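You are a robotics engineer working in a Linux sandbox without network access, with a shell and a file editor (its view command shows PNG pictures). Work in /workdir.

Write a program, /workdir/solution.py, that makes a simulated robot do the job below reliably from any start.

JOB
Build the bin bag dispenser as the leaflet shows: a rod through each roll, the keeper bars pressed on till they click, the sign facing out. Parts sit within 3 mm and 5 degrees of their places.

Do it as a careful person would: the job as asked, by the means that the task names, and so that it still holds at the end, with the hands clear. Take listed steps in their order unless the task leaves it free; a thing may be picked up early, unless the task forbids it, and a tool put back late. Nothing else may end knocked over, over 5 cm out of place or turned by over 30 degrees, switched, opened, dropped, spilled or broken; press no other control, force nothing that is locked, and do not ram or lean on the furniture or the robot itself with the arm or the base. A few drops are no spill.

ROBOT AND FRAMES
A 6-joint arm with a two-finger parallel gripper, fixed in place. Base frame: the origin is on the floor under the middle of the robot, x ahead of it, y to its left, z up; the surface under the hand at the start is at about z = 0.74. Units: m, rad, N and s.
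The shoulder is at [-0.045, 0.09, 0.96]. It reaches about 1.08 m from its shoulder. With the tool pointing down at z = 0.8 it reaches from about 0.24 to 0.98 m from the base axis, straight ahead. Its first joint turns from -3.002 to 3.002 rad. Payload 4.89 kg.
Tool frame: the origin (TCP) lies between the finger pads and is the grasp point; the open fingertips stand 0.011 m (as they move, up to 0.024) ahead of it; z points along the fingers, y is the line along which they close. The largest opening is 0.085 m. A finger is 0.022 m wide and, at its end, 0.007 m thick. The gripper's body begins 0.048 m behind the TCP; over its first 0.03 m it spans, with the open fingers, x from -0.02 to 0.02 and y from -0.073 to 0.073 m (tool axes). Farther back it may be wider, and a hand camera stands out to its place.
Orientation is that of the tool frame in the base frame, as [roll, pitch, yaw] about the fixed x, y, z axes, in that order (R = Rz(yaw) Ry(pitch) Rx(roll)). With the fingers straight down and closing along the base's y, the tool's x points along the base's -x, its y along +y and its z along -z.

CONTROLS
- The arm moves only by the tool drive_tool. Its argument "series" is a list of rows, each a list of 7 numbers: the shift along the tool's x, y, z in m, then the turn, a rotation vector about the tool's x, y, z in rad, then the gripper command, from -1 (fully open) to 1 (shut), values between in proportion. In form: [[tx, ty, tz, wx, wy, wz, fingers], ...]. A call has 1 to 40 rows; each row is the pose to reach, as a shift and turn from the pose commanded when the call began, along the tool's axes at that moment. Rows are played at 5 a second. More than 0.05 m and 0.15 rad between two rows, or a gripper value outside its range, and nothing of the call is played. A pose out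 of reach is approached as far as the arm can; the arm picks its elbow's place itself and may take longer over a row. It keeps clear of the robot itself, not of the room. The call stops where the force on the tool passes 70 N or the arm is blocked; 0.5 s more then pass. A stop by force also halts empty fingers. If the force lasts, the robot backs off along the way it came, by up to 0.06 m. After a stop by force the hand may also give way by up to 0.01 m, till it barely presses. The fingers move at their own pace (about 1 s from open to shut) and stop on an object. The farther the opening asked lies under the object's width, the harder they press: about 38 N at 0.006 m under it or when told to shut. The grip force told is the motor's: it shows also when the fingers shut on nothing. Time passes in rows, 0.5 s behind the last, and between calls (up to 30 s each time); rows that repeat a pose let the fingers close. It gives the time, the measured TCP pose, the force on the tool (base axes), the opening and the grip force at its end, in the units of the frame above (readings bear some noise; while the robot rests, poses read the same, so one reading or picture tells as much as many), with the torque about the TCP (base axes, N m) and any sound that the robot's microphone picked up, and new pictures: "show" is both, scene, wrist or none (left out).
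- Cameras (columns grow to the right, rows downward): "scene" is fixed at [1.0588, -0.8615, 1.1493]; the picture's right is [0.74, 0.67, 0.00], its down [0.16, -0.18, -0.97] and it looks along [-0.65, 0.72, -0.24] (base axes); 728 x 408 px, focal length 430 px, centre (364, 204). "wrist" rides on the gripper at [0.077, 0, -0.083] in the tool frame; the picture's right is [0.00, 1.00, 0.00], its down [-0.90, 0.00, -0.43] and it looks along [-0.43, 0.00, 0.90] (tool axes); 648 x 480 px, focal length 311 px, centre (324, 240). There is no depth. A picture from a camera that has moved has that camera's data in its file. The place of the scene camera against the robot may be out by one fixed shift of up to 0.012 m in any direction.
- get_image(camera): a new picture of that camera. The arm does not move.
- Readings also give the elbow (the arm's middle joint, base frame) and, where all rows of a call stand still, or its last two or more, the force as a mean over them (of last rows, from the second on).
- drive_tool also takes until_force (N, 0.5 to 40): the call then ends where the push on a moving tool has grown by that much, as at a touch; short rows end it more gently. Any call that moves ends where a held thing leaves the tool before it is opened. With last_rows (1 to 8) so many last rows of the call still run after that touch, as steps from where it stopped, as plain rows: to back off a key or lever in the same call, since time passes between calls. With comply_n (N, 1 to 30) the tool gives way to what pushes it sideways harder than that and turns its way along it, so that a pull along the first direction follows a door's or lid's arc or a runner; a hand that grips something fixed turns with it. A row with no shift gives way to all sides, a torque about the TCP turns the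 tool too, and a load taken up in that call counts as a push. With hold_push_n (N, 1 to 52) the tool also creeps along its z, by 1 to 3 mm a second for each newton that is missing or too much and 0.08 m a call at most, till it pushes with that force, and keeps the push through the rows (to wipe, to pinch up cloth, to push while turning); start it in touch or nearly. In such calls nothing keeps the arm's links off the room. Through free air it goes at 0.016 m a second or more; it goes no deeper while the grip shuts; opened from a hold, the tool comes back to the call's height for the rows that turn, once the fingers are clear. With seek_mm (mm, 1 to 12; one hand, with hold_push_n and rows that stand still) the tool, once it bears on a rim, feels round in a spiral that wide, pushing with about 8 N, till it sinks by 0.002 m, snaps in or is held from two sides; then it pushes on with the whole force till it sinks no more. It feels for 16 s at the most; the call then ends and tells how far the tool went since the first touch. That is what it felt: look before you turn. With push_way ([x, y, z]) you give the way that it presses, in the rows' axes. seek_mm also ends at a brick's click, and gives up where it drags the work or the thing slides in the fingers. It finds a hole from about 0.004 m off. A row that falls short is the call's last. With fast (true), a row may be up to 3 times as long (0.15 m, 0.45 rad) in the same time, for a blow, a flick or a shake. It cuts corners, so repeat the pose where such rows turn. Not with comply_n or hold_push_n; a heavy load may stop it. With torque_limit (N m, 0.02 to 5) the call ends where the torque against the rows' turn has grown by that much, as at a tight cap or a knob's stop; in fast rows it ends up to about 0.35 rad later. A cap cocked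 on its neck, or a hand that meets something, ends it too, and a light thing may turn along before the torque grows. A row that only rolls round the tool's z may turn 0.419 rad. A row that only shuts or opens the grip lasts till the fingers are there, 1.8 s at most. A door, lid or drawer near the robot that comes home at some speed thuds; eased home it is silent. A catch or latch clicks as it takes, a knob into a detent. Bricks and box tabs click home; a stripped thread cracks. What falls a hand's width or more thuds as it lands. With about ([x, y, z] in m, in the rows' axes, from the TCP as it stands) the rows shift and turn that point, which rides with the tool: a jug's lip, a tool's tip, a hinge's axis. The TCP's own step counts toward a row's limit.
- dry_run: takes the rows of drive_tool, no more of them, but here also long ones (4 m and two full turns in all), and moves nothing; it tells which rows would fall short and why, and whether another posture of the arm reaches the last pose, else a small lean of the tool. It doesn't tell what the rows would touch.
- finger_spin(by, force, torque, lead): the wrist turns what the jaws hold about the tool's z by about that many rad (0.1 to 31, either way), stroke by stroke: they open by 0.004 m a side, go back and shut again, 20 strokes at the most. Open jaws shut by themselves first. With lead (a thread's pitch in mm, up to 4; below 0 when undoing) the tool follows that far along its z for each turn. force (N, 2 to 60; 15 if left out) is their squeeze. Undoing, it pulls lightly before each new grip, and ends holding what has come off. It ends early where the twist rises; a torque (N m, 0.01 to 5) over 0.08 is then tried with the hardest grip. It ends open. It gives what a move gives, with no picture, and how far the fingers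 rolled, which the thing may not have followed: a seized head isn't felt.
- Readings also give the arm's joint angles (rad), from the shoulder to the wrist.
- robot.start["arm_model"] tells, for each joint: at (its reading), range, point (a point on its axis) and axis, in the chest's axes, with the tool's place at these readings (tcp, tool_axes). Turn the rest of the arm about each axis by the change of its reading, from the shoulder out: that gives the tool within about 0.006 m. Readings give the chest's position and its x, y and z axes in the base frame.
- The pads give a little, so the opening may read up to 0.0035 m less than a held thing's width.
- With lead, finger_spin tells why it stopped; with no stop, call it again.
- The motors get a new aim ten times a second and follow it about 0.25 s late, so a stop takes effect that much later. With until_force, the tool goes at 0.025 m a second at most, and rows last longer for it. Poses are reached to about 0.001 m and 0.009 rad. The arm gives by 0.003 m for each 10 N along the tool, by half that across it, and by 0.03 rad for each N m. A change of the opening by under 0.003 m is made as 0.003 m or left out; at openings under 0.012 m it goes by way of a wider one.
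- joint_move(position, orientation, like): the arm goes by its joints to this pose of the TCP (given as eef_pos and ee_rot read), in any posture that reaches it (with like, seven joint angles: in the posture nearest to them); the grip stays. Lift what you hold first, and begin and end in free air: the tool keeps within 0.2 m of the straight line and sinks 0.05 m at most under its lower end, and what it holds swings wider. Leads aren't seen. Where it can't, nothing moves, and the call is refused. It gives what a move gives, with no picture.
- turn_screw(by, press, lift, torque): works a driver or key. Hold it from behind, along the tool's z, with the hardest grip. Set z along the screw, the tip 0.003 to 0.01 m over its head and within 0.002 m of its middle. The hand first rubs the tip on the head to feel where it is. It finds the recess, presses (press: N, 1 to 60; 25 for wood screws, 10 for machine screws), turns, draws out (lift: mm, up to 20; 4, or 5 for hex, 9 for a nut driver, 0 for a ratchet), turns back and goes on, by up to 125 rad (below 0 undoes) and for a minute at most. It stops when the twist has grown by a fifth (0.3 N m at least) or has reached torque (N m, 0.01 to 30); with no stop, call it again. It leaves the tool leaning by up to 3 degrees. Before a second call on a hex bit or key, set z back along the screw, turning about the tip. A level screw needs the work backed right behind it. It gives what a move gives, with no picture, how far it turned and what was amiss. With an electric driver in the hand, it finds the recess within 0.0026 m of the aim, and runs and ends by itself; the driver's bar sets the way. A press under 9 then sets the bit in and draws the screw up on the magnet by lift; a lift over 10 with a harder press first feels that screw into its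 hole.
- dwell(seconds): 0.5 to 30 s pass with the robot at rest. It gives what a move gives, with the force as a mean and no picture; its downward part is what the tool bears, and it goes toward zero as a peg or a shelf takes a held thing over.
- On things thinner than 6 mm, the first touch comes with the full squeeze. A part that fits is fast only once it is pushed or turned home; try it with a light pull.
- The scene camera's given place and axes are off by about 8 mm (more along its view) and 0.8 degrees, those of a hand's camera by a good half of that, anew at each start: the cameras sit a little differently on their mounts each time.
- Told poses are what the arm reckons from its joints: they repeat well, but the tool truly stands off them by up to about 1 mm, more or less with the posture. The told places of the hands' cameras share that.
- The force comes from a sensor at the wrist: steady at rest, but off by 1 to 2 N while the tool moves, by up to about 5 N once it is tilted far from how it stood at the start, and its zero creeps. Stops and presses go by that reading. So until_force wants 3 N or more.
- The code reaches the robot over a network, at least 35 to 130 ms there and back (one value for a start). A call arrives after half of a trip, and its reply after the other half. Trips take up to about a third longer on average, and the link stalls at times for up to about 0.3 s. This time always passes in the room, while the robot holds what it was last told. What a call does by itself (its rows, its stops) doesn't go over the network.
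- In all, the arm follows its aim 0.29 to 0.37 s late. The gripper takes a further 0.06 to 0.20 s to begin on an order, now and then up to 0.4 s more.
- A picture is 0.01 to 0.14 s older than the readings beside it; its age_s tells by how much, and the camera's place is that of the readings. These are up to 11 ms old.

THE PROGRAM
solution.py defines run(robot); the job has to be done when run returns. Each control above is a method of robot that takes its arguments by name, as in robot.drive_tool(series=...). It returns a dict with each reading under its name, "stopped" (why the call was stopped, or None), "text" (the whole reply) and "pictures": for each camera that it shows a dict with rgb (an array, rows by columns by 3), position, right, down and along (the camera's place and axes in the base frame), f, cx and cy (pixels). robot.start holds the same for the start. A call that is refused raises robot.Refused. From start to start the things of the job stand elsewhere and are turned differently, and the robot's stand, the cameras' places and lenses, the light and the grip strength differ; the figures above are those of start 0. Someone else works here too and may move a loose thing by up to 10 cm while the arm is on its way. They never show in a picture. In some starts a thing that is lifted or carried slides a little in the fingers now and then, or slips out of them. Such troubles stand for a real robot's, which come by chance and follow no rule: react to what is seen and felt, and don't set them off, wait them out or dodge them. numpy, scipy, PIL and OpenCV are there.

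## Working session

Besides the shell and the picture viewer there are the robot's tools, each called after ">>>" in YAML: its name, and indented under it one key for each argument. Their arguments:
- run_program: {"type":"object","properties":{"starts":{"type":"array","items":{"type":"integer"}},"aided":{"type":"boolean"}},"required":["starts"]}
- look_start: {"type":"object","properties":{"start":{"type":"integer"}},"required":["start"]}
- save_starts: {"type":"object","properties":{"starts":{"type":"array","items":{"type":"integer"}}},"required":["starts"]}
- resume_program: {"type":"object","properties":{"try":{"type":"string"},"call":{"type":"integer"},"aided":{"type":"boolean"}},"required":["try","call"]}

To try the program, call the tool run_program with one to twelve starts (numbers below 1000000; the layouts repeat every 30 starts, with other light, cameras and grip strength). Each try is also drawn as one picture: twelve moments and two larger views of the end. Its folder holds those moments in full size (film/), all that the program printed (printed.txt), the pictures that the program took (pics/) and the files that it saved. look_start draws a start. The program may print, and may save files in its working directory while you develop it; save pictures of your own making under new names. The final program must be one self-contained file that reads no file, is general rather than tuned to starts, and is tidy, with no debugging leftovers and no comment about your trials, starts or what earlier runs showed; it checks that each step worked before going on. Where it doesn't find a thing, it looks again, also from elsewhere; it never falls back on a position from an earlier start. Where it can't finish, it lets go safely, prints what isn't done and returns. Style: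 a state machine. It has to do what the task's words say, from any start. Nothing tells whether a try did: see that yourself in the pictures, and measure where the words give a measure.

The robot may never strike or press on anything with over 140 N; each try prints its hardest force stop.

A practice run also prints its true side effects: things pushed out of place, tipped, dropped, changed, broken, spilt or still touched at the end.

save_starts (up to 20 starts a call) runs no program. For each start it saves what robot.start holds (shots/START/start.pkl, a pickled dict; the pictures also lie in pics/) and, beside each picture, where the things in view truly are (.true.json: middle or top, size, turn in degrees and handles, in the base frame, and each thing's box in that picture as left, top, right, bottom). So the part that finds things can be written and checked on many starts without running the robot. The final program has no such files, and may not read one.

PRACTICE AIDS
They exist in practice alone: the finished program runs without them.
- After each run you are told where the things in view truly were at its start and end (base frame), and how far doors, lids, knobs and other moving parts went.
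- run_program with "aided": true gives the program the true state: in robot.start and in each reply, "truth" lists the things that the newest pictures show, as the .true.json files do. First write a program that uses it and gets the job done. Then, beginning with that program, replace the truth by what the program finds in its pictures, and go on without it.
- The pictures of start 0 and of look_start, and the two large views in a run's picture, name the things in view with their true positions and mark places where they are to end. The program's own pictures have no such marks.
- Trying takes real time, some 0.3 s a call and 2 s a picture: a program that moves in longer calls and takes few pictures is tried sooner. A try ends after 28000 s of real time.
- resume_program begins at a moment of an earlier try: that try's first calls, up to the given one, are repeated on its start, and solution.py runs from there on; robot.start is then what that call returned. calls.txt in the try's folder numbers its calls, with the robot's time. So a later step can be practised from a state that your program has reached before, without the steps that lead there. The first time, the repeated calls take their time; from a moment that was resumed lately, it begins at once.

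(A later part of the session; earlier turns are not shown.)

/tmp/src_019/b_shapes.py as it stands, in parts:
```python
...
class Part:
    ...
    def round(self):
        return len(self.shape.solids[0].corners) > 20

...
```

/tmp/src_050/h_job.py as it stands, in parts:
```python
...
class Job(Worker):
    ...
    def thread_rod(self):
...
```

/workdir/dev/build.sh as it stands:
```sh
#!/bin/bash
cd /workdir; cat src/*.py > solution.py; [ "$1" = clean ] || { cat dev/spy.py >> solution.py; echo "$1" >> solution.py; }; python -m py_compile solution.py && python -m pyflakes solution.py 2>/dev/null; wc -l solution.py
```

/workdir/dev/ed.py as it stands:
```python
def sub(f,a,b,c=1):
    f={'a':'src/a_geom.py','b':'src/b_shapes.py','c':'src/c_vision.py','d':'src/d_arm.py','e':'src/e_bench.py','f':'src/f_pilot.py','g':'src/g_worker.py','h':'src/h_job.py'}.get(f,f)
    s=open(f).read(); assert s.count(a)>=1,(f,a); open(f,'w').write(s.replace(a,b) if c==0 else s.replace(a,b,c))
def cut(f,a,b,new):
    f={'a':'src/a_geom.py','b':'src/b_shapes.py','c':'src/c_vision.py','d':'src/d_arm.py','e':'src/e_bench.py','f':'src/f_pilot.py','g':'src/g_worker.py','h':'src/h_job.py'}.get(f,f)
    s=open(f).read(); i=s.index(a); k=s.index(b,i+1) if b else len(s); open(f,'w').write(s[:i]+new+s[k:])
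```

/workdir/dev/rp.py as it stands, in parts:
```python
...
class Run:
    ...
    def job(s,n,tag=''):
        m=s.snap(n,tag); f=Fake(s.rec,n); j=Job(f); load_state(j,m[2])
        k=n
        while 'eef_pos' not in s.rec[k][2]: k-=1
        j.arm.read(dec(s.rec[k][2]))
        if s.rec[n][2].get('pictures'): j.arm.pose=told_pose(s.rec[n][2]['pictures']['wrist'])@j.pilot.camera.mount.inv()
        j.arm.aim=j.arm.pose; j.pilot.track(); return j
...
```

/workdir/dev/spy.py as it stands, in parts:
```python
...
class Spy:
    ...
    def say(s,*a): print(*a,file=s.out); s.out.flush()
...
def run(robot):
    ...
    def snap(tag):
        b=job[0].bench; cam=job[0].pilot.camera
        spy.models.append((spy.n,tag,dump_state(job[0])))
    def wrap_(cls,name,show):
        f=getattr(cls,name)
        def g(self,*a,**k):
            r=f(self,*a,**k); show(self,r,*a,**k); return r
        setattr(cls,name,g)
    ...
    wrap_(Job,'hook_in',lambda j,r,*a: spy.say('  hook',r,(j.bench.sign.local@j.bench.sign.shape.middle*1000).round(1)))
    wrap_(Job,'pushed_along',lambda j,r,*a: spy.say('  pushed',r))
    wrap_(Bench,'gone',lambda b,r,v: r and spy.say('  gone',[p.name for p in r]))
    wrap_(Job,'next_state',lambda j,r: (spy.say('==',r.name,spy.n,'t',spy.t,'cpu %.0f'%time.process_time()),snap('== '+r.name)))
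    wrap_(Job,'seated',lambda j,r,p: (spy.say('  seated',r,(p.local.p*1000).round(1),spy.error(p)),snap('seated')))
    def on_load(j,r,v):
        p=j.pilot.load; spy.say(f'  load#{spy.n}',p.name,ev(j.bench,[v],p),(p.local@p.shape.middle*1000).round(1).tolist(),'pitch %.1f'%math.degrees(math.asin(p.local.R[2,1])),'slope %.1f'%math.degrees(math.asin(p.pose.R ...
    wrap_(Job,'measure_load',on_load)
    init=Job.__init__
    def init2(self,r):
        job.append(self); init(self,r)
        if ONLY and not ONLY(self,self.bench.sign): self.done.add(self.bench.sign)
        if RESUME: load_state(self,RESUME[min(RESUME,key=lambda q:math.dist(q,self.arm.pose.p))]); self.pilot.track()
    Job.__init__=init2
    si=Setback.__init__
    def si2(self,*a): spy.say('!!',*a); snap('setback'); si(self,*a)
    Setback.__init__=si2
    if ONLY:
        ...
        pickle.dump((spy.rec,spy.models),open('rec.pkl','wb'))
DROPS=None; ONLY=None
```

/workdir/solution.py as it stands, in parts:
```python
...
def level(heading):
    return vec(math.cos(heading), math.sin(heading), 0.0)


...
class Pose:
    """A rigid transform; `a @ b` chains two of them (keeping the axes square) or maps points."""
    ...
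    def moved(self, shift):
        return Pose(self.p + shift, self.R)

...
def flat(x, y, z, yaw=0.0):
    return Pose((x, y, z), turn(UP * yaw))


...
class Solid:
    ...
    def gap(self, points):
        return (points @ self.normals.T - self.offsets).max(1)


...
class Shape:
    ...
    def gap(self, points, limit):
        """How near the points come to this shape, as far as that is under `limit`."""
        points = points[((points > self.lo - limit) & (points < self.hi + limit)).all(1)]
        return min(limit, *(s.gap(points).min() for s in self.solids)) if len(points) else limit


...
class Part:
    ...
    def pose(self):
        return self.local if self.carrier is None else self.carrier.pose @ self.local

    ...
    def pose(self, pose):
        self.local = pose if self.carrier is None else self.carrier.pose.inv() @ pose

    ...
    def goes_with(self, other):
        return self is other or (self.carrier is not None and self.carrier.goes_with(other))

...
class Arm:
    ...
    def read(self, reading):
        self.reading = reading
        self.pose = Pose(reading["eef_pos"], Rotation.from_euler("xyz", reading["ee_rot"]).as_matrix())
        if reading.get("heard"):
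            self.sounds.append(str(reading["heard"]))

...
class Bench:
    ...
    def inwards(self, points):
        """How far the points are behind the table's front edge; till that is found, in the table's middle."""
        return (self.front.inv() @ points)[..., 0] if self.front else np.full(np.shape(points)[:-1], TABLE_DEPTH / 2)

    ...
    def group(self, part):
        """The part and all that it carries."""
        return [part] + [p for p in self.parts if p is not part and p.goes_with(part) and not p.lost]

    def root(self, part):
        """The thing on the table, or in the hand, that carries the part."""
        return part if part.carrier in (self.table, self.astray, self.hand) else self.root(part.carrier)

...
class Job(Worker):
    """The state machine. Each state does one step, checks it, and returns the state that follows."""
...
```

```bash
cd /workdir; cp solution.py /tmp/solution_050.py; cat dev/build.sh; cat > /tmp/e.py <<'EOF'
exec(open('dev/ed.py').read())
sub('dev/spy.py',"    init=Job.__init__\n",'''    if MOVES:
        rng=np.random.default_rng(int(abs(robot.start['eef_pos'][0])*1e4)+MOVES[0]); left=[MOVES[1]]; moved=[]
        def shove(j,p,why,chance):
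            b=j.bench
            if not left[0] or p.carrier is not b.table or p.lost or rng.random()>chance*(0.35 if p in moved else 1): return
            start=p.pose; c=p.centre*(1,1,0); group=b.group(p)
            for _ in range(300):
                d=rng.uniform(0.02,0.1) if _>150 else rng.uniform(0.05,0.1); a=rng.uniform(-.3,.3)
                p.pose=flat(*(c+d*level(rng.uniform(0,6.3)))[:2],0,a)@Pose(-c)@start
                inw=b.inwards(p.pose@p.shape.corners)
                if inw.min()>0.01 and inw.max()<0.58 and all(q.gap(o,0.01)>0.004 for q in group for o in b.scene if o not in group and not o.goes_with(b.hand)):
                    left[0]-=1; moved.append(p); spy.say(f'!! MOVED#{spy.n}',p.name,why,round(d,3),round(math.degrees(a))); snap('moved'); return
            p.pose=start
        wrap_(Job,'survey',lambda j,r: shove(j,rng.choice(j.bench.parts[:3]+j.bench.rolls+j.bench.keepers),'after survey',0.7))
        wrap_(Job,'locate',lambda j,r,p,*a,**k: shove(j,j.bench.root(p),'after locate'+('+load' if j.pilot.load else ''),0.3 if p in j.bench.rolls+j.bench.keepers and p.carrier is j.bench.table else 0.12))
        wrap_(Job,'take',lambda j,r,p,*a: shove(j,j.bench.rack if p.round and len(j.bench.group(p))==1 else j.bench.base,'after take '+p.name,0.12))
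    init=Job.__init__
''')
sub('dev/spy.py',"DROPS=None; ONLY=None","DROPS=None; ONLY=None; MOVES=None")
EOF
python /tmp/e.py; dev/build.sh "MOVES=(1,6)"; tail -3 solution.py
```

```text
#!/bin/bash
cd /workdir; cat src/*.py > solution.py; [ "$1" = clean ] || { cat dev/spy.py >> solution.py; echo "$1" >> solution.py; }; python -m py_compile solution.py && python -m pyflakes solution.py 2>/dev/null; wc -l solution.py
2946 solution.py
        pickle.dump((spy.rec,spy.models),open('rec.pkl','wb'))
DROPS=None; ONLY=None; MOVES=None
MOVES=(1,6)
```

```bash
cd /workdir; cat > /tmp/e.py <<'EOF'
exec(open('dev/ed.py').read())
sub('dev/spy.py',"            if not left[0] or p.carrier","            if any(f.name in('seated','read_sign','inspect','read_keeper') for f in traceback.extract_stack()): return\n            if not left[0] or p.carrier")
EOF
python /tmp/e.py; dev/build.sh "MOVES=(1,6)"
```

```text
2947 solution.py
```

>>> run_program:
  starts: [256,257,258,259,260,261]
  aided: true

```text
start 256: the program ran to its end; ended at 1663 s after 754 calls; force stops 0; side effects: none; picture: runs/052_start256/film.png
truly, at the start (base frame, m): dispenser base middle [0.501, 0.469, 0.752], turned -46.0 degrees; side plate middle [0.633, 0.357, 0.779], turned -45.0 degrees; side plate middle [0.665, 0.325, 0.779], turned -45.0 degrees; rod middle [0.297, 0.695, 0.76], turned -42.0 degrees; black bag roll middle [0.205, 0.793, 0.822], turned 122.0 degrees; rod middle [0.327, 0.668, 0.76], turned -42.0 degrees; green bag roll middle [0.296, 0.879, 0.822], turned -61.0 degrees; rod middle [0.356, 0.641, 0.76], turned -42.0 degrees; blue bag roll middle [0.108, 0.719, 0.822], turned 122.0 degrees; colour sign middle [0.696, 0.293, 0.764], turned -135.0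 degrees; keeper bar middle [0.793, 0.15, 0.748], turned 130.0 degrees; keeper bar middle [0.841, 0.326, 0.748], turned -62.0 degrees; plate rack middle [0.665, 0.325, 0.75], turned -45.0 degrees
truly, at the end (base frame, m): dispenser base middle [0.501, 0.469, 0.752], turned -46.0 degrees; side plate middle [0.575, 0.408, 0.781], turned -46.0 degrees; side plate middle [0.443, 0.544, 0.781], turned -46.0 degrees; rod middle [0.457, 0.427, 0.796], turned -136.0 degrees; black bag roll middle [0.457, 0.426, 0.792], turned 45.0 degrees; rod middle [0.56, 0.527, 0.796], turned -136.0 degrees; green bag roll middle [0.508, 0.475, 0.792], turned 44.0 degrees; rod middle [0.509, 0.477, 0.796], turned -136.0 degrees; blue bag roll middle [0.561, 0.527, 0.792], turned -136.0 degrees; colour sign middle [0.419, 0.39, 0.766], turned -46.0 degrees; keeper bar middle [0.575, 0.408, 0.815], turned -46.0 degrees; keeper bar middle [0.443, 0.544, 0.815], turned -46.0 degrees; dispenser leaflet middle [0.71, 0.637, 0.873], turned -51.0 degrees; plate rack middle [0.664, 0.326, 0.75], turned -45.0 degrees
Setback while trying to stand a side plate in its channel: no longer in its place: plate rack.
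Setback while trying to lay a roll in the rack: no longer in its place: black roll.
Setback while trying to thread a rod into the roll: no longer in its place: rod rest.
Setback while trying to hang the roll in its notches: no longer in its place: base.
Setback while trying to hang the roll in its notches: there is no rod in the blue roll.
Setback while trying to push the rod through the roll: no longer in its place: plate rack.
Setback while trying to hang the roll in its notches: there is no rod in the blue roll.
Setback while trying to thread a rod into the roll: the part has slipped out of the fingers.
Setback while trying to press a keeper bar on: no longer in its place: keeper bar.
The dispenser is built.

start 257: the program ran to its end; ended at 1179 s after 526 calls; force stops 0; side effects: none; picture: runs/052_start257/film.png
truly, at the start (base frame, m): dispenser base middle [0.439, 0.502, 0.752], turned -48.0 degrees; side plate middle [0.626, 0.43, 0.779], turned -59.0 degrees; side plate middle [0.649, 0.392, 0.779], turned -59.0 degrees; rod middle [0.274, 0.689, 0.76], turned -57.0 degrees; black bag roll middle [0.178, 0.782, 0.822], turned 141.0 degrees; rod middle [0.295, 0.655, 0.76], turned -57.0 degrees; green bag roll middle [0.315, 0.917, 0.822], turned 152.0 degrees; rod middle [0.317, 0.621, 0.76], turned -57.0 degrees; blue bag roll middle [0.124, 0.674, 0.822], turned 114.0 degrees; colour sign middle [0.672, 0.353, 0.764], turned -149.0 degrees; keeper bar middle [0.741, 0.316, 0.748], turned -38.0 degrees; keeper bar middle [0.709, 0.186, 0.748], turned -34.0 degrees; rod rest middle [0.296, 0.654, 0.751], turned 33.0 degrees
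truly, at the end (base frame, m): dispenser base middle [0.439, 0.502, 0.752], turned -48.0 degrees; side plate middle [0.51, 0.438, 0.781], turned -48.0 degrees; side plate middle [0.383, 0.579, 0.781], turned -48.0 degrees; rod middle [0.447, 0.509, 0.796], turned 42.0 degrees; black bag roll middle [0.394, 0.461, 0.792], turned 42.0 degrees; rod middle [0.5, 0.558, 0.796], turned 42.0 degrees; green bag roll middle [0.446, 0.508, 0.792], turned 42.0 degrees; rod middle [0.392, 0.461, 0.796], turned -138.0 degrees; blue bag roll middle [0.499, 0.557, 0.792], turned -138.0 degrees; colour sign middle [0.354, 0.426, 0.766], turned -48.0 degrees; keeper bar middle [0.383, 0.579, 0.815], turned 132.0 degrees; keeper bar middle [0.51, 0.438, 0.815], turned -48.0 degrees; plate rack middle [0.649, 0.392, 0.75], turned -59.0 degrees; dispenser leaflet middle [0.644, 0.727, 0.873], turned -43.0 degrees; rod rest middle [0.296, 0.654, 0.751], turned 33.0 degrees
Setback while trying to stand a side plate in its channel: the base is not where it was.
Setback while trying to lay a roll in the rack: no longer in its place: blue roll.
Setback while trying to lay a roll in the rack: the plate rack is not where it was.
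Setback while trying to thread a rod into the roll: no longer in its place: rod rest.
Setback while trying to lay a roll in the rack: no longer in its place: green roll.
Setback while trying to press a keeper bar on: the fingers met something on the way down to the keeper bar.
Setback while trying to press a keeper bar on: no longer in its place: keeper bar.
The dispenser is built.

start 258: the program ran to its end; ended at 1225 s after 522 calls; force stops 0; side effects: none; picture: runs/052_start258/film.png
truly, at the start (base frame, m): dispenser base middle [0.602, 0.404, 0.752], turned -49.0 degrees; side plate middle [0.728, 0.296, 0.779], turned -40.0 degrees; side plate middle [0.763, 0.268, 0.779], turned -40.0 degrees; rod middle [0.378, 0.534, 0.76], turned -36.0 degrees; black bag roll middle [0.255, 0.562, 0.822], turned -139.0 degrees; rod middle [0.41, 0.511, 0.76], turned -36.0 degrees; green bag roll middle [0.247, 0.692, 0.822], turned 142.0 degrees; rod middle [0.443, 0.487, 0.76], turned -36.0 degrees; blue bag roll middle [0.472, 0.74, 0.822], turned -6.0 degrees; colour sign middle [0.797, 0.239, 0.764], turned -130.0 degrees; keeper bar middle [0.825, 0.179, 0.748], turned -45.0 degrees; keeper bar middle [0.796, 0.092, 0.748], turned -48.0 degrees; rod rest middle [0.411, 0.51, 0.751], turned 54.0 degrees; slide clicker middle [0.159, 0.725, 0.749], turned -49.0 degrees; notepad middle [0.255, 0.813, 0.75], turned -35.0 degrees; travel mouse middle [0.074, 0.774, 0.754], turned -40.0 degrees
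truly, at the end (base frame, m): dispenser base middle [0.603, 0.404, 0.752], turned -49.0 degrees; side plate middle [0.673, 0.34, 0.781], turned -48.0 degrees; side plate middle [0.548, 0.482, 0.781], turned -49.0 degrees; rod middle [0.61, 0.411, 0.796], turned -139.0 degrees; black bag roll middle [0.557, 0.363, 0.792], turned 41.0 degrees; rod middle [0.664, 0.459, 0.796], turned 41.0 degrees; green bag roll middle [0.61, 0.411, 0.792], turned 41.0 degrees; rod middle [0.557, 0.363, 0.796], turned -139.0 degrees; blue bag roll middle [0.665, 0.459, 0.792], turned -139.0 degrees; colour sign middle [0.518, 0.328, 0.766], turned -49.0 degrees; keeper bar middle [0.673, 0.34, 0.815], turned -48.0 degrees; keeper bar middle [0.548, 0.482, 0.815], turned 131.0 degrees; dispenser leaflet middle [0.801, 0.564, 0.873], turned -47.0 degrees; plate rack middle [0.763, 0.267, 0.75], turned -39.0 degrees; rod rest middle [0.412, 0.51, 0.751], turned 54.0 degrees
Setback while trying to stand a side plate in its channel: the base is not where it was.
Setback while trying to stand a side plate in its channel: the part has slipped out of the fingers.
Setback while trying to lay a roll in the rack: no longer in its place: green roll.
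Setback while trying to lay a roll in the rack: the blue roll sits askew in the fingers.
Setback while trying to thread a rod into the roll: the plate rack is not where it was.
The dispenser is built.

start 259: the program ran to its end; ended at 1141 s after 497 calls; force stops 0; side effects: none; picture: runs/052_start259/film.png
truly, at the start (base frame, m): dispenser base middle [0.561, 0.488, 0.752], turned -45.0 degrees; side plate middle [0.695, 0.381, 0.779], turned -51.0 degrees; side plate middle [0.723, 0.347, 0.779], turned -51.0 degrees; rod middle [0.374, 0.682, 0.76], turned -51.0 degrees; black bag roll middle [0.478, 0.857, 0.822], turned 40.0 degrees; rod middle [0.399, 0.651, 0.76], turned -51.0 degrees; green bag roll middle [0.274, 0.694, 0.822], turned -73.0 degrees; rod middle [0.425, 0.62, 0.76], turned -51.0 degrees; blue bag roll middle [0.197, 0.624, 0.822], turned -98.0 degrees; colour sign middle [0.752, 0.312, 0.764], turned -141.0 degrees; keeper bar middle [0.792, 0.231, 0.748], turned -45.0 degrees; keeper bar middle [0.865, 0.202, 0.748], turned 119.0 degrees; rod rest middle [0.4, 0.65, 0.751], turned 39.0 degrees; plate rack middle [0.723, 0.347, 0.75], turned -51.0 degrees; dispenser leaflet middle [0.747, 0.648, 0.873], turned -45.0 degrees
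truly, at the end (base frame, m): dispenser base middle [0.561, 0.488, 0.752], turned -45.0 degrees; side plate middle [0.635, 0.428, 0.781], turned -45.0 degrees; side plate middle [0.5, 0.562, 0.781], turned -45.0 degrees; rod middle [0.518, 0.444, 0.796], turned 45.0 degrees; black bag roll middle [0.518, 0.445, 0.792], turned -135.0 degrees; rod middle [0.619, 0.546, 0.796], turned 45.0 degrees; green bag roll middle [0.569, 0.495, 0.792], turned 45.0 degrees; rod middle [0.569, 0.494, 0.796], turned 45.0 degrees; blue bag roll middle [0.619, 0.546, 0.792], turned 45.0 degrees; colour sign middle [0.48, 0.407, 0.766], turned -45.0 degrees; keeper bar middle [0.635, 0.428, 0.815], turned 135.0 degrees; keeper bar middle [0.5, 0.562, 0.815], turned 135.0 degrees; dispenser leaflet middle [0.747, 0.648, 0.873], turned -45.0 degrees; plate rack middle [0.724, 0.346, 0.75], turned -51.0 degrees; rod rest middle [0.4, 0.65, 0.751], turned 39.0 degrees
Setback while trying to stand a side plate in its channel: the base is not where it was.
Setback while trying to lay a roll in the rack: no longer in its place: blue roll.
Setback while trying to lay a roll in the rack: the plate rack is not where it was.
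Setback while trying to hang the roll in its notches: no longer in its place: plate rack.
Setback while trying to centre the hung roll and its rod: no longer in its place: base.
Setback while trying to lay a roll in the rack: no longer in its place: black roll.
The dispenser is built.

start 260: the program ran to its end; ended at 1509 s after 635 calls; force stops 0; side effects: none; picture: runs/052_start260/film.png
truly, at the start (base frame, m): dispenser base middle [0.403, 0.398, 0.752], turned -48.0 degrees; side plate middle [0.469, 0.208, 0.779], turned -55.0 degrees; side plate middle [0.495, 0.172, 0.779], turned -55.0 degrees; rod middle [0.191, 0.553, 0.76], turned -31.0 degrees; black bag roll middle [0.388, 0.725, 0.822], turned 33.0 degrees; rod middle [0.225, 0.532, 0.76], turned -31.0 degrees; green bag roll middle [0.269, 0.801, 0.822], turned 70.0 degrees; rod middle [0.259, 0.512, 0.76], turned -31.0 degrees; blue bag roll middle [0.06, 0.592, 0.822], turned 54.0 degrees; colour sign middle [0.521, 0.135, 0.764], turned -145.0 degrees; keeper bar middle [0.625, 0.144, 0.748], turned -51.0 degrees; keeper bar middle [0.733, 0.15, 0.748], turned -56.0 degrees; rod rest middle [0.226, 0.532, 0.751], turned 59.0 degrees; notepad middle [0.078, 0.778, 0.75], turned -35.0 degrees; slide clicker middle [-0.018, 0.689, 0.749], turned -49.0 degrees; earbud case middle [-0.018, 0.817, 0.751], turned -53.0 degrees
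truly, at the end (base frame, m): dispenser base middle [0.403, 0.398, 0.752], turned -48.0 degrees; side plate middle [0.474, 0.334, 0.781], turned -48.0 degrees; side plate middle [0.348, 0.476, 0.781], turned -48.0 degrees; rod middle [0.161, 0.608, 0.75], turned -114.0 degrees; black bag roll middle [0.388, 0.725, 0.822], turned 33.0 degrees; rod middle [0.465, 0.453, 0.796], turned 42.0 degrees; green bag roll middle [0.483, 0.191, 0.782], turned 125.0 degrees; rod middle [0.124, 0.567, 0.75], turned -125.0 degrees; blue bag roll middle [0.464, 0.453, 0.792], turned -138.0 degrees; colour sign middle [0.521, 0.135, 0.764], turned -145.0 degrees; keeper bar middle [0.625, 0.144, 0.748], turned -51.0 degrees; keeper bar middle [0.733, 0.15, 0.748], turned -56.0 degrees; rod rest middle [0.225, 0.531, 0.751], turned 59.0 degrees; slide clicker middle [-0.018, 0.689, 0.749], turned -49.0 degrees; notepad middle [0.078, 0.778, 0.75], turned -35.0 degrees; earbud case middle [-0.018, 0.817, 0.751], turned -53.0 degrees
Setback while trying to lay a roll in the rack: no longer in its place: blue roll.
Setback while trying to thread a rod into the roll: no longer in its place: plate rack.
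Setback while trying to lay a roll in the rack: no longer in its place: green roll.
Setback while trying to hang the roll in its notches: no longer in its place: base.
Setback while trying to hang the roll in its notches: there is no rod in the green roll.
Setback while trying to hang the roll in its notches: no longer in its place: base.
Setback while trying to centre the hung roll and its rod: the green roll is not where it was.
Setback while trying to thread a rod into the roll: not enough values to unpack (expected 5, got 0).
Not done: green roll, black roll, keeper bar, keeper bar, sign.

start 261: the program ran to its end; ended at 1534 s after 659 calls; force stops 0; side effects: none; picture: runs/052_start261/film.png
truly, at the start (base frame, m): dispenser base middle [0.496, 0.55, 0.752], turned 139.0 degrees; side plate middle [0.622, 0.424, 0.779], turned -30.0 degrees; side plate middle [0.661, 0.401, 0.779], turned -30.0 degrees; rod middle [0.323, 0.736, 0.76], turned -46.0 degrees; black bag roll middle [0.122, 0.707, 0.822], turned -141.0 degrees; rod middle [0.35, 0.707, 0.76], turned -46.0 degrees; green bag roll middle [0.306, 0.875, 0.822], turned -159.0 degrees; rod middle [0.378, 0.678, 0.76], turned -46.0 degrees; blue bag roll middle [0.201, 0.756, 0.822], turned 101.0 degrees; colour sign middle [0.7, 0.379, 0.764], turned -120.0 degrees; keeper bar middle [0.783, 0.356, 0.748], turned -43.0 degrees; keeper bar middle [0.738, 0.237, 0.748], turned -39.0 degrees; rod rest middle [0.351, 0.706, 0.751], turned 44.0 degrees
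truly, at the end (base frame, m): dispenser base middle [0.496, 0.55, 0.752], turned 139.0 degrees; side plate middle [0.418, 0.605, 0.781], turned -41.0 degrees; side plate middle [0.561, 0.48, 0.781], turned -41.0 degrees; rod middle [0.537, 0.597, 0.796], turned 49.0 degrees; black bag roll middle [0.537, 0.597, 0.792], turned 48.0 degrees; rod middle [0.442, 0.489, 0.796], turned -131.0 degrees; green bag roll middle [0.491, 0.543, 0.792], turned -131.0 degrees; rod middle [0.49, 0.542, 0.796], turned -131.0 degrees; blue bag roll middle [0.443, 0.487, 0.792], turned 49.0 degrees; colour sign middle [0.571, 0.636, 0.766], turned 139.0 degrees; keeper bar middle [0.418, 0.605, 0.815], turned 139.0 degrees; keeper bar middle [0.561, 0.48, 0.815], turned 139.0 degrees; rod rest middle [0.351, 0.706, 0.751], turned 44.0 degrees; dispenser leaflet middle [0.705, 0.705, 0.873], turned -47.0 degrees; plate rack middle [0.661, 0.401, 0.75], turned -30.0 degrees
Setback while trying to stand a side plate in its channel: the plate rack is not where it was.
Setback while trying to stand a side plate in its channel: the base is not where it was.
Setback while trying to thread a rod into the roll: the arm was held up on its way.
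Setback while trying to thread a rod into the roll: no longer in its place: plate rack.
Setback while trying to lay a roll in the rack: no longer in its place: black roll.
Setback while trying to thread a rod into the roll: no longer in its place: rod rest.
Setback while trying to hang the roll in its notches: the part has slipped out of the fingers.
Setback while trying to push the rod through the roll: no longer in its place: plate rack.
Setback while trying to push the rod through the roll: the black roll is not where it was.
Setback while trying to press a keeper bar on: the fingers met something on the way down to the keeper bar.
Setback while trying to press a keeper bar on: no longer in its place: keeper bar.
The dispenser is built.
```

```bash
cd /workdir; grep -h "MOVED\|VERDICT" runs/052_*/log.txt | cut -c1-75 | awk '{printf "%s | ", $0} /VERDICT/{print ""}' | sed 's/!! MOVED//g'; n=$(grep -n "no longer in its place: base" runs/052_start260/log.txt | head -1 | cut -d: -f1); tail -n +$((n-6)) runs/052_start260/log.txt | grep -v "one#" | cut -c1-140 | head -48; sed -n 110,187p src/f_pilot.py
```

```text
#24 black roll after survey 0.065 -2 | #26 plate rack after locate 0.098 -7 | #113 rod rest after locate 0.064 13 | #171 base after take blue roll 0.083 -6 | #357 plate rack after locate 0.067 7 | #668 keeper bar after locate 0.074 -1 | VERDICT 11 side 0.9, side 0.8, rod 1.2(-0.4), black 0.6(0.4), rod 1.0(-0.7) | 
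#24 base after survey 0.06 -10 | #77 base after take side plate 0.06 0 | #106 blue roll after locate 0.095 15 | #126 plate rack after take blue roll 0.062 5 | #152 rod rest after locate 0.074 17 | #238 green roll after locate 0.085 13 | VERDICT 11 side 0.1, side 0.3, rod 0.6(0.2), black 1.2(0.4), rod 1.1(-0.8), | 
#24 green roll after survey 0.094 -14 | #34 base after take side plate 0.051 1 | #158 plate rack after locate 0.097 -12 | #253 plate rack after take green roll 0.08 -1 | VERDICT 11 side 1.1, side 0.3, rod 0.7(-0.7), black 0.9(0.8), rod 1.5(-1.5) | 
#24 base after survey 0.07 -2 | #85 blue roll after locate 0.081 1 | #105 plate rack after take blue roll 0.095 -16 | #167 plate rack after locate 0.052 8 | #292 base after locate 0.088 3 | #318 black roll after locate 0.059 13 | VERDICT 11 side 0.3, side 0.9, rod 0.9(0.7), black 1.2(-0.0), rod 0.0(-0.0) | 
#24 keeper bar after survey 0.056 -3 | #82 blue roll after locate 0.065 -5 | #123 plate rack after take rod 0.072 -4 | #209 green roll after locate 0.068 1 | #284 base after take green roll 0.075 0 | #487 base after take green roll 0.055 13 | VERDICT 10 side 0.1, side 1.3, rod 322.1(-318.0), black 371.0(-253.0), gree | 
#24 plate rack after survey 0.06 -9 | #68 base after take side plate 0.051 3 | #144 plate rack after take rod 0.058 -15 | #310 black roll after locate 0.068 -6 | #341 rod rest after locate 0.096 -7 | #410 plate rack after locate 0.098 -8 | VERDICT 11 side 0.3, side 0.2, rod 0.4(-0.1), black 0.4(-0.1), rod 0.9(0.7) | 
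!! MOVED#284 base after take green roll 0.075 0
    .285 t=666.0 40r  [0.348, 0.3643, 0.937] F[0.4, -0.6, -2.8] o=0.0507
  load#286 green roll 94/41/97 [-0.6, -0.0, 10.5] pitch -0.3 slope 0.6 err [-0.3, -0.5, 2.5] tilt 90
    .287 t=679.4 13r  [0.3827, 0.4031, 0.9994] F[-0.3, -0.4, -3.1] o=0.0507
  gone ['base']
!! no longer in its place: base
== SEEK 289 t 679.4 cpu 175
    .290 t=691.8 14r  [0.2679, 0.4165, 1.0513] F[0.4, -0.3, -2.2] o=0.0507 heard:thud
    .292 t=695.7 15r  [0.3385, 0.3814, 1.051] F[-0.1, -0.1, -1.8] o=0.0507
    .294 t=699.2 13r  [0.4024, 0.2902, 1.0504] F[-0.4, 0.6, -1.7] o=0.0507
    .296 t=707.3 36r  [0.3962, 0.4179, 1.0509] F[0.6, 0.0, -2.0] o=0.0507
  find#297 base False  [0.34  0.358 0.753]
    .298 t=714.2 14r  [0.2239, 0.4531, 1.1559] F[0.2, 0.0, -2.4] o=0.0507
    .300 t=718.3 16r  [0.338, 0.4092, 1.156] F[-0.6, 0.0, -1.6] o=0.0507
    .302 t=721.5 12r  [0.4421, 0.2478, 1.1557] F[-0.3, 0.5, -2.0] o=0.0507
    .304 t=729.7 36r  [0.4362, 0.4596, 1.1555] F[0.1, -0.3, -2.1] o=0.0507
  find#305 base False  [0.34  0.358 0.753]
    .306 t=736.9 20r  [0.5387, 0.0469, 1.1905] F[0.1, 0.5, -1.8] o=0.0507
    .308 t=739.4 8r  [0.4672, 0.2704, 1.1901] F[0.4, -0.3, -2.1] o=0.0507
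    .310 t=741.9 8r  [0.3096, 0.4424, 1.1909] F[0.4, 0.0, -2.1] o=0.0507
    .312 t=744.6 9r  [0.0933, 0.5314, 1.1903] F[0.4, 0.0, -2.1] o=0.0507
    .314 t=747.0 8r  [0.1279, 0.7286, 1.1602] F[0.2, -0.3, -2.1] o=0.0507
    .316 t=750.2 11r  [0.4243, 0.6068, 1.1596] F[-0.2, -0.1, -1.8] o=0.0507
    .318 t=753.3 11r  [0.6417, 0.3703, 1.1593] F[-0.3, 0.1, -2.0] o=0.0507
    .320 t=756.4 11r  [0.7376, 0.0652, 1.1597] F[0.3, 0.2, -2.5] o=0.0507
  find#321 base True 51/63/73 [0.403 0.398 0.753]
== HANG 321 t 756.4 cpu 205
    .322 t=783.3 18r  [0.4108, 0.4052, 0.9368] F[0.3, 0.2, -1.9] o=0.0507
  load#323 green roll 97/66/93 [2.8, -0.0, 11.0] pitch 0.3 slope -0.8 err [0.1, -3.3, 1.9] tilt 89
    .324 t=787.6 4r  [0.409, 0.4074, 0.8763] F[0.0, -0.2, -1.7] o=0.0507
  load#325 green roll 64/58/96 [0.6, 0.2, 10.0] pitch -1.3 slope 1.6 err [-0.3, -1.5, 2.9] tilt 90
    .326 t=798.1 4r  [0.4109, 0.4055, 0.8399] F[-0.2, 0.3, -1.7] o=0.0507
    .327 t=800.7 9r 5 [0.4111, 0.4055, 0.8073] F[0.1, 0.0, -1.6] o=0.0507
    .328 t=802.8 7r 4 [0.4105, 0.4053, 0.7941] F[0.1, 0.0, -1.5] o=0.0507
!! there is no rod in the green roll
    .329 t=804.1 3r  [0.4105, 0.4049, 0.824] F[0.2, -0.2, -2.1] o=0.0507
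    .330 t=805.7 4r  [0.4103, 0.4053, 0.8543] F[0.0, 0.2, -2.1] o=0.0507
    .331 t=815.0 40r  [0.4803, 0.1891, 0.8679] F[-0.1, -0.1, -1.3] o=0.0507
    .332 t=816.3 3r  [0.4805, 0.1893, 0.8428] F[0.2, -0.3, -1.8] o=0.0507
    .333 t=820.3 16r 4 [0.4804, 0.1892, 0.7972] F[0.3, 0.0, -1.4] o=0.0507
    .334 t=821.5 13r 3 [0.4803, 0.1891, 0.7963] F[0.3, -0.2, -1.8] o=0.0507 STOP stopped in row 3: the force on the tool changed by as much 
    .335 t=822.8 1r  [0.4803, 0.1891, 0.7964] F[0.1, 0.1, -0.2] o=0.0612
    .336 t=824.1 3r  [0.4803, 0.1891, 0.8262] F[0.4, -0.2, -0.9] o=0.0612
    .337 t=825.7 4r  [0.4804, 0.1891, 0.8562] F[0.1, 0.2, -0.7] o=0.0612
== SEEK 337 t 825.7 cpu 218
    .338 t=829.7 16r  [0.4419, 0.2727, 1.0843] F[0.1, 0.0, -0.8] o=0.0851
    .340 t=833.4 14r  [0.3959, 0.1555, 1.0839] F[0.1, -0.1, -0.5] o=0.0851
    .342 t=837.3 15r  [0.5091, 0.1013, 1.0845] F[-0.3, 0.3, -0.3] o=0.0851
            self.arm.asked = opening
        route = self.route(goal, max(self.arm.opening, self.arm.asked))
        if route is None:
            raise Setback("there is no clear way for the hand")
        if not self.arm.follow(route or [goal]):
            self.mishaps.append(goal)
            raise Setback("the arm was held up on its way")
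        self.track()

    def aimed_at(self, point, distance, heading, lean, aside=0.0):
        """The tool pose that shows the point in the part of the picture that the fingers leave free."""
        R = hand_axes(heading, lean)
        eye = point - distance * R @ self.camera.mount.R @ unit((aside, -0.3, 1))
        return Pose(eye - R @ self.camera.mount.p, R)

    def ring(self, point, distance, first):
        """Up to four poses that show a point from different sides, all swung round it by `first`."""
        def clear(pose):
            return self.kinematics.spare(pose) > 0.005 and self.room(pose, Arm.FULL_OPENING, 0.03) > 0.025

        poses = []
        for swing in first + vec(-1.5, 0.0, 1.5, math.pi):
            slants = ((heading_of(point) + swing, 0.35), (heading_of(point) + swing + math.pi, -0.65),
                      (heading_of(point) + swing, 0.1), (heading_of(point) + swing + math.pi, -0.4))
            choices = (self.kinematics.drawn_in(self.aimed_at(point, distance, *slant)) for slant in slants)
            poses.append(next(filter(clear, choices), None))
        return [pose for pose in poses if pose]

    def viewpoints(self, part, distance, heading, side=None):
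        """Poses that show the part from different directions, the best first.

        `heading` is the way to face if possible, and `side` a direction from the part in which the eye should be.
        """
        opening = self.arm.opening if self.load else Arm.FULL_OPENING
        clear, ranked = self.camera.beside_hand(opening), []
        points = part.pose @ part.shape.probes[::max(1, len(part.shape.probes) // 60)]
        slants = [(1, lean) for lean in (-0.75, -0.15, 0.05, 0.25, 0.45)]
        if side is not None:
            slants += product((1, 0.75), (-1.0, -0.55, 0.7))
        asides = (0, 0.65, -0.65) if self.load in self.bench.rolls else (0,)        # a held roll hides the middle
        for swing, (share, lean), aside in product(np.radians(np.arange(-180, 180, 30)), slants, asides):
            pose = self.aimed_at(part.centre, share * distance, heading + swing, lean, aside)
            eye = pose @ self.camera.mount @ self.camera.error
            if self.kinematics.spare(pose) < 0.01 or self.room(pose, opening, 0.03) < 0.025:
                continue
            lengths = np.linalg.norm(points - eye.p, axis=1)
            self.track(pose)
            hidden = cast([p for p in self.bench.scene if not p.goes_with(part)], eye.p,
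                          (points - eye.p) / lengths[:, None])[0] < lengths - 0.02
            self.track()
            seen = View.sample(clear, self.camera.project(eye.inv() @ points)[0][None])[0] * ~hidden
            merit = 4 * seen.mean() - 0.4 * abs(swing) - abs(lean + 0.1) - abs(aside) + share
            merit -= 4 * self.warnings([pose])
            if self.load:
                merit -= 3 * self.bench.over_edge(pose @ self.load.local @ self.load.shape.middle)
            if side is not None:
                merit += 10 * min(0.5, unit(eye.p - part.centre) @ side)
            ranked.append((merit, unit(eye.p - part.centre), pose))
        chosen = []
        for _, sight, pose in sorted(ranked, key=itemgetter(0), reverse=True):
            if all(sight @ other < math.cos(0.38) for other, _ in chosen):
                chosen.append((sight, pose))
        return [pose for _, pose in chosen]

    def tour(self, poses):
        """Goes to each of the poses to which there is a way, an empty hand wide open, and yields there."""
        for pose in poses:
            if self.route(pose, self.arm.opening if self.load else Arm.FULL_OPENING) is not None:
                self.travel(pose, None if self.load else Arm.FULL_OPENING)
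                yield pose

    @property
    def load(self):
        return next((part for part in self.bench.parts if part.carrier is self.bench.hand), None)

    @property
    def heading(self):
        return heading_of(-self.arm.pose.R[:, 0])
```

```bash
cd /workdir; tail -22 runs/052_start260/log.txt | cut -c1-120 | head -12; python - <<'EOF' 2>&1 | tail -12
import sys,traceback
sys.argv=sys.argv[:1]
exec(open('dev/rp.py').read())
r=Run('52_260')
ms=[m for m in r.models if m[1]=='== THREAD']; n=ms[-3][0]
j=r.job(n,'== THREAD'); j.arm.robot.live=True
try: j.thread_rod()
except Exception: traceback.print_exc()
EOF
for s in 257 261; do grep -B7 -A3 "met something\|held up" runs/052_start$s/log.txt | cut -c1-150; done
```

```text
  seen#588 green roll True 93/93/99 err [0.6, 1.1, 0.4] tilt 90
== THREAD 588 t 1451.2 cpu 367
    .589 t=1455.9 17r  [0.1544, 0.57, 1.0012] F[0.2, -0.3, -0.3] o=0.0847
    .591 t=1457.8 5r  [0.1807, 0.667, 0.9965] F[-0.3, -0.2, -1.0] o=0.0847
    .593 t=1461.9 15r  [0.1223, 0.6233, 0.8286] F[-0.1, -0.1, -0.2] o=0.022
    .595 t=1463.7 4r  [0.1225, 0.6233, 0.7981] F[-0.1, 0.1, -0.4] o=0.022
    .596 t=1466.0 8r 7 [0.1225, 0.6231, 0.7682] F[-0.1, 0.1, -0.5] o=0.022
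    .597 t=1467.6 1r  [0.1225, 0.623, 0.7682] F[0.0, 0.1, -0.4] o=0.0116
    .598 t=1468.9 3r  [0.1226, 0.6231, 0.7984] F[-0.4, -0.1, -2.4] o=0.0116
    .599 t=1470.5 4r  [0.1228, 0.6231, 0.8286] F[-0.6, -0.2, -1.8] o=0.0116
    .601 t=1472.5 3r  [0.1222, 0.6238, 0.8584] F[-0.5, -0.1, -2.2] o=0.0116
    .602 t=1474.0 4r  [0.1228, 0.6235, 0.8884] F[-0.6, 0.1, -1.6] o=0.0116
  seen#432 base True 56/70/84 err [-0.3, -0.7, 0.2] tilt 0
    .433 t=996.7 14r  [0.7698, 0.2029, 0.9945] F[-0.4, 0.3, 0.2] o=0.0853
  seen#434 keeper bar True 100/100/88 err [0.8, -0.5, 0.4] tilt 0
    .435 t=999.5 8r  [0.6885, 0.1571, 0.8295] F[0.3, 0.5, 0.5] o=0.0317
  one#436 keeper bar True [1.0, 1.0, 0.93] err [0.3, -0.8, 0.4] tilt 0
    .437 t=1001.3 4r  [0.6895, 0.1576, 0.7998] F[0.3, 0.3, 0.7] o=0.0317
    .438 t=1003.5 8r 7 [0.6895, 0.1575, 0.7797] F[-0.3, 0.6, 1.6] o=0.0317 STOP stopped in row 8: the force on the tool changed by as much a
!! the fingers met something on the way down to the keeper bar
    .439 t=1004.9 3r  [0.6893, 0.1575, 0.8092] F[-0.3, 0.5, -0.2] o=0.0317
    .440 t=1006.5 4r  [0.6896, 0.1576, 0.8395] F[0.1, 0.1, 0.1] o=0.0317
== KEEPER 440 t 1006.5 cpu 209
    .117 t=262.2 7r  [0.3214, 0.6761, 0.8316] F[0.3, 0.1, 0.8] o=0.0221
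  one#118 rod rest True [0.75, 0.61, 0.96] err [0.4, 0.7, -0.0] tilt 0
    .119 t=264.2 4r  [0.321, 0.6764, 0.8016] F[0.3, 0.3, 0.9] o=0.0221
    .120 t=266.5 8r 7 [0.3208, 0.6765, 0.7719] F[0.5, 0.0, 1.3] o=0.0221
    .121 t=267.8 1r  [0.3208, 0.6765, 0.7719] F[0.5, 0.1, 1.5] o=0.0115
    .122 t=269.0 3r  [0.3208, 0.6761, 0.8018] F[0.1, 0.0, 0.6] o=0.0048
    .123 t=269.4 4r  [0.3208, 0.6762, 0.8019] F[0.1, -0.3, 0.4] o=0.0 STOP stopped in row 1: the held thing left the tool; the commande
!! the arm was held up on its way
    .124 t=270.5 1r  [0.3208, 0.6762, 0.8019] F[0.3, 0.0, 0.7] o=0.0101
    .125 t=271.8 3r  [0.3206, 0.6762, 0.8319] F[0.6, -0.4, 0.8] o=0.0101
    .126 t=273.2 4r  [0.3206, 0.6764, 0.8623] F[0.2, -0.2, 0.5] o=0.0101
--
  seen#586 base True 60/66/91 err [-1.2, 0.2, -0.0] tilt 0
    .587 t=1385.2 13r  [0.7974, 0.255, 0.993] F[-0.8, 0.6, 0.4] o=0.0852
  seen#588 keeper bar True 100/100/86 err [-0.8, 0.4, 0.2] tilt 0
    .589 t=1390.4 21r  [0.7612, 0.2646, 0.8292] F[-0.1, 0.6, 1.0] o=0.0324
  one#590 keeper bar True [1.0, 1.0, 0.68] err [-1.0, 0.6, 0.2] tilt 0
    .591 t=1392.0 4r  [0.7609, 0.2644, 0.7991] F[-0.4, 0.8, 1.4] o=0.0324
    .592 t=1394.1 8r 7 [0.7611, 0.2645, 0.779] F[0.1, 0.1, 1.9] o=0.0324 STOP stopped in row 8: the force on the tool changed by as much a
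!! the fingers met something on the way down to the keeper bar
    .593 t=1395.4 3r  [0.761, 0.2644, 0.8095] F[-0.9, 0.4, 0.7] o=0.0324
    .594 t=1396.9 4r  [0.7613, 0.2636, 0.8386] F[0.4, 0.6, 0.8] o=0.0324
== KEEPER 594 t 1396.9 cpu 325
```

```bash
cd /workdir; ls; diff -rq src /tmp/src_050; wc -l solution.py /tmp/solution_050.py src/*.py
```

```text
__pycache__
dev
pics
runs
shots
solution.py
src
start0
v
  2947 solution.py
  2817 /tmp/solution_050.py
   113 src/a_geom.py
   325 src/b_shapes.py
   623 src/c_vision.py
   171 src/d_arm.py
   291 src/e_bench.py
   187 src/f_pilot.py
   335 src/g_worker.py
   772 src/h_job.py
  8581 total
```

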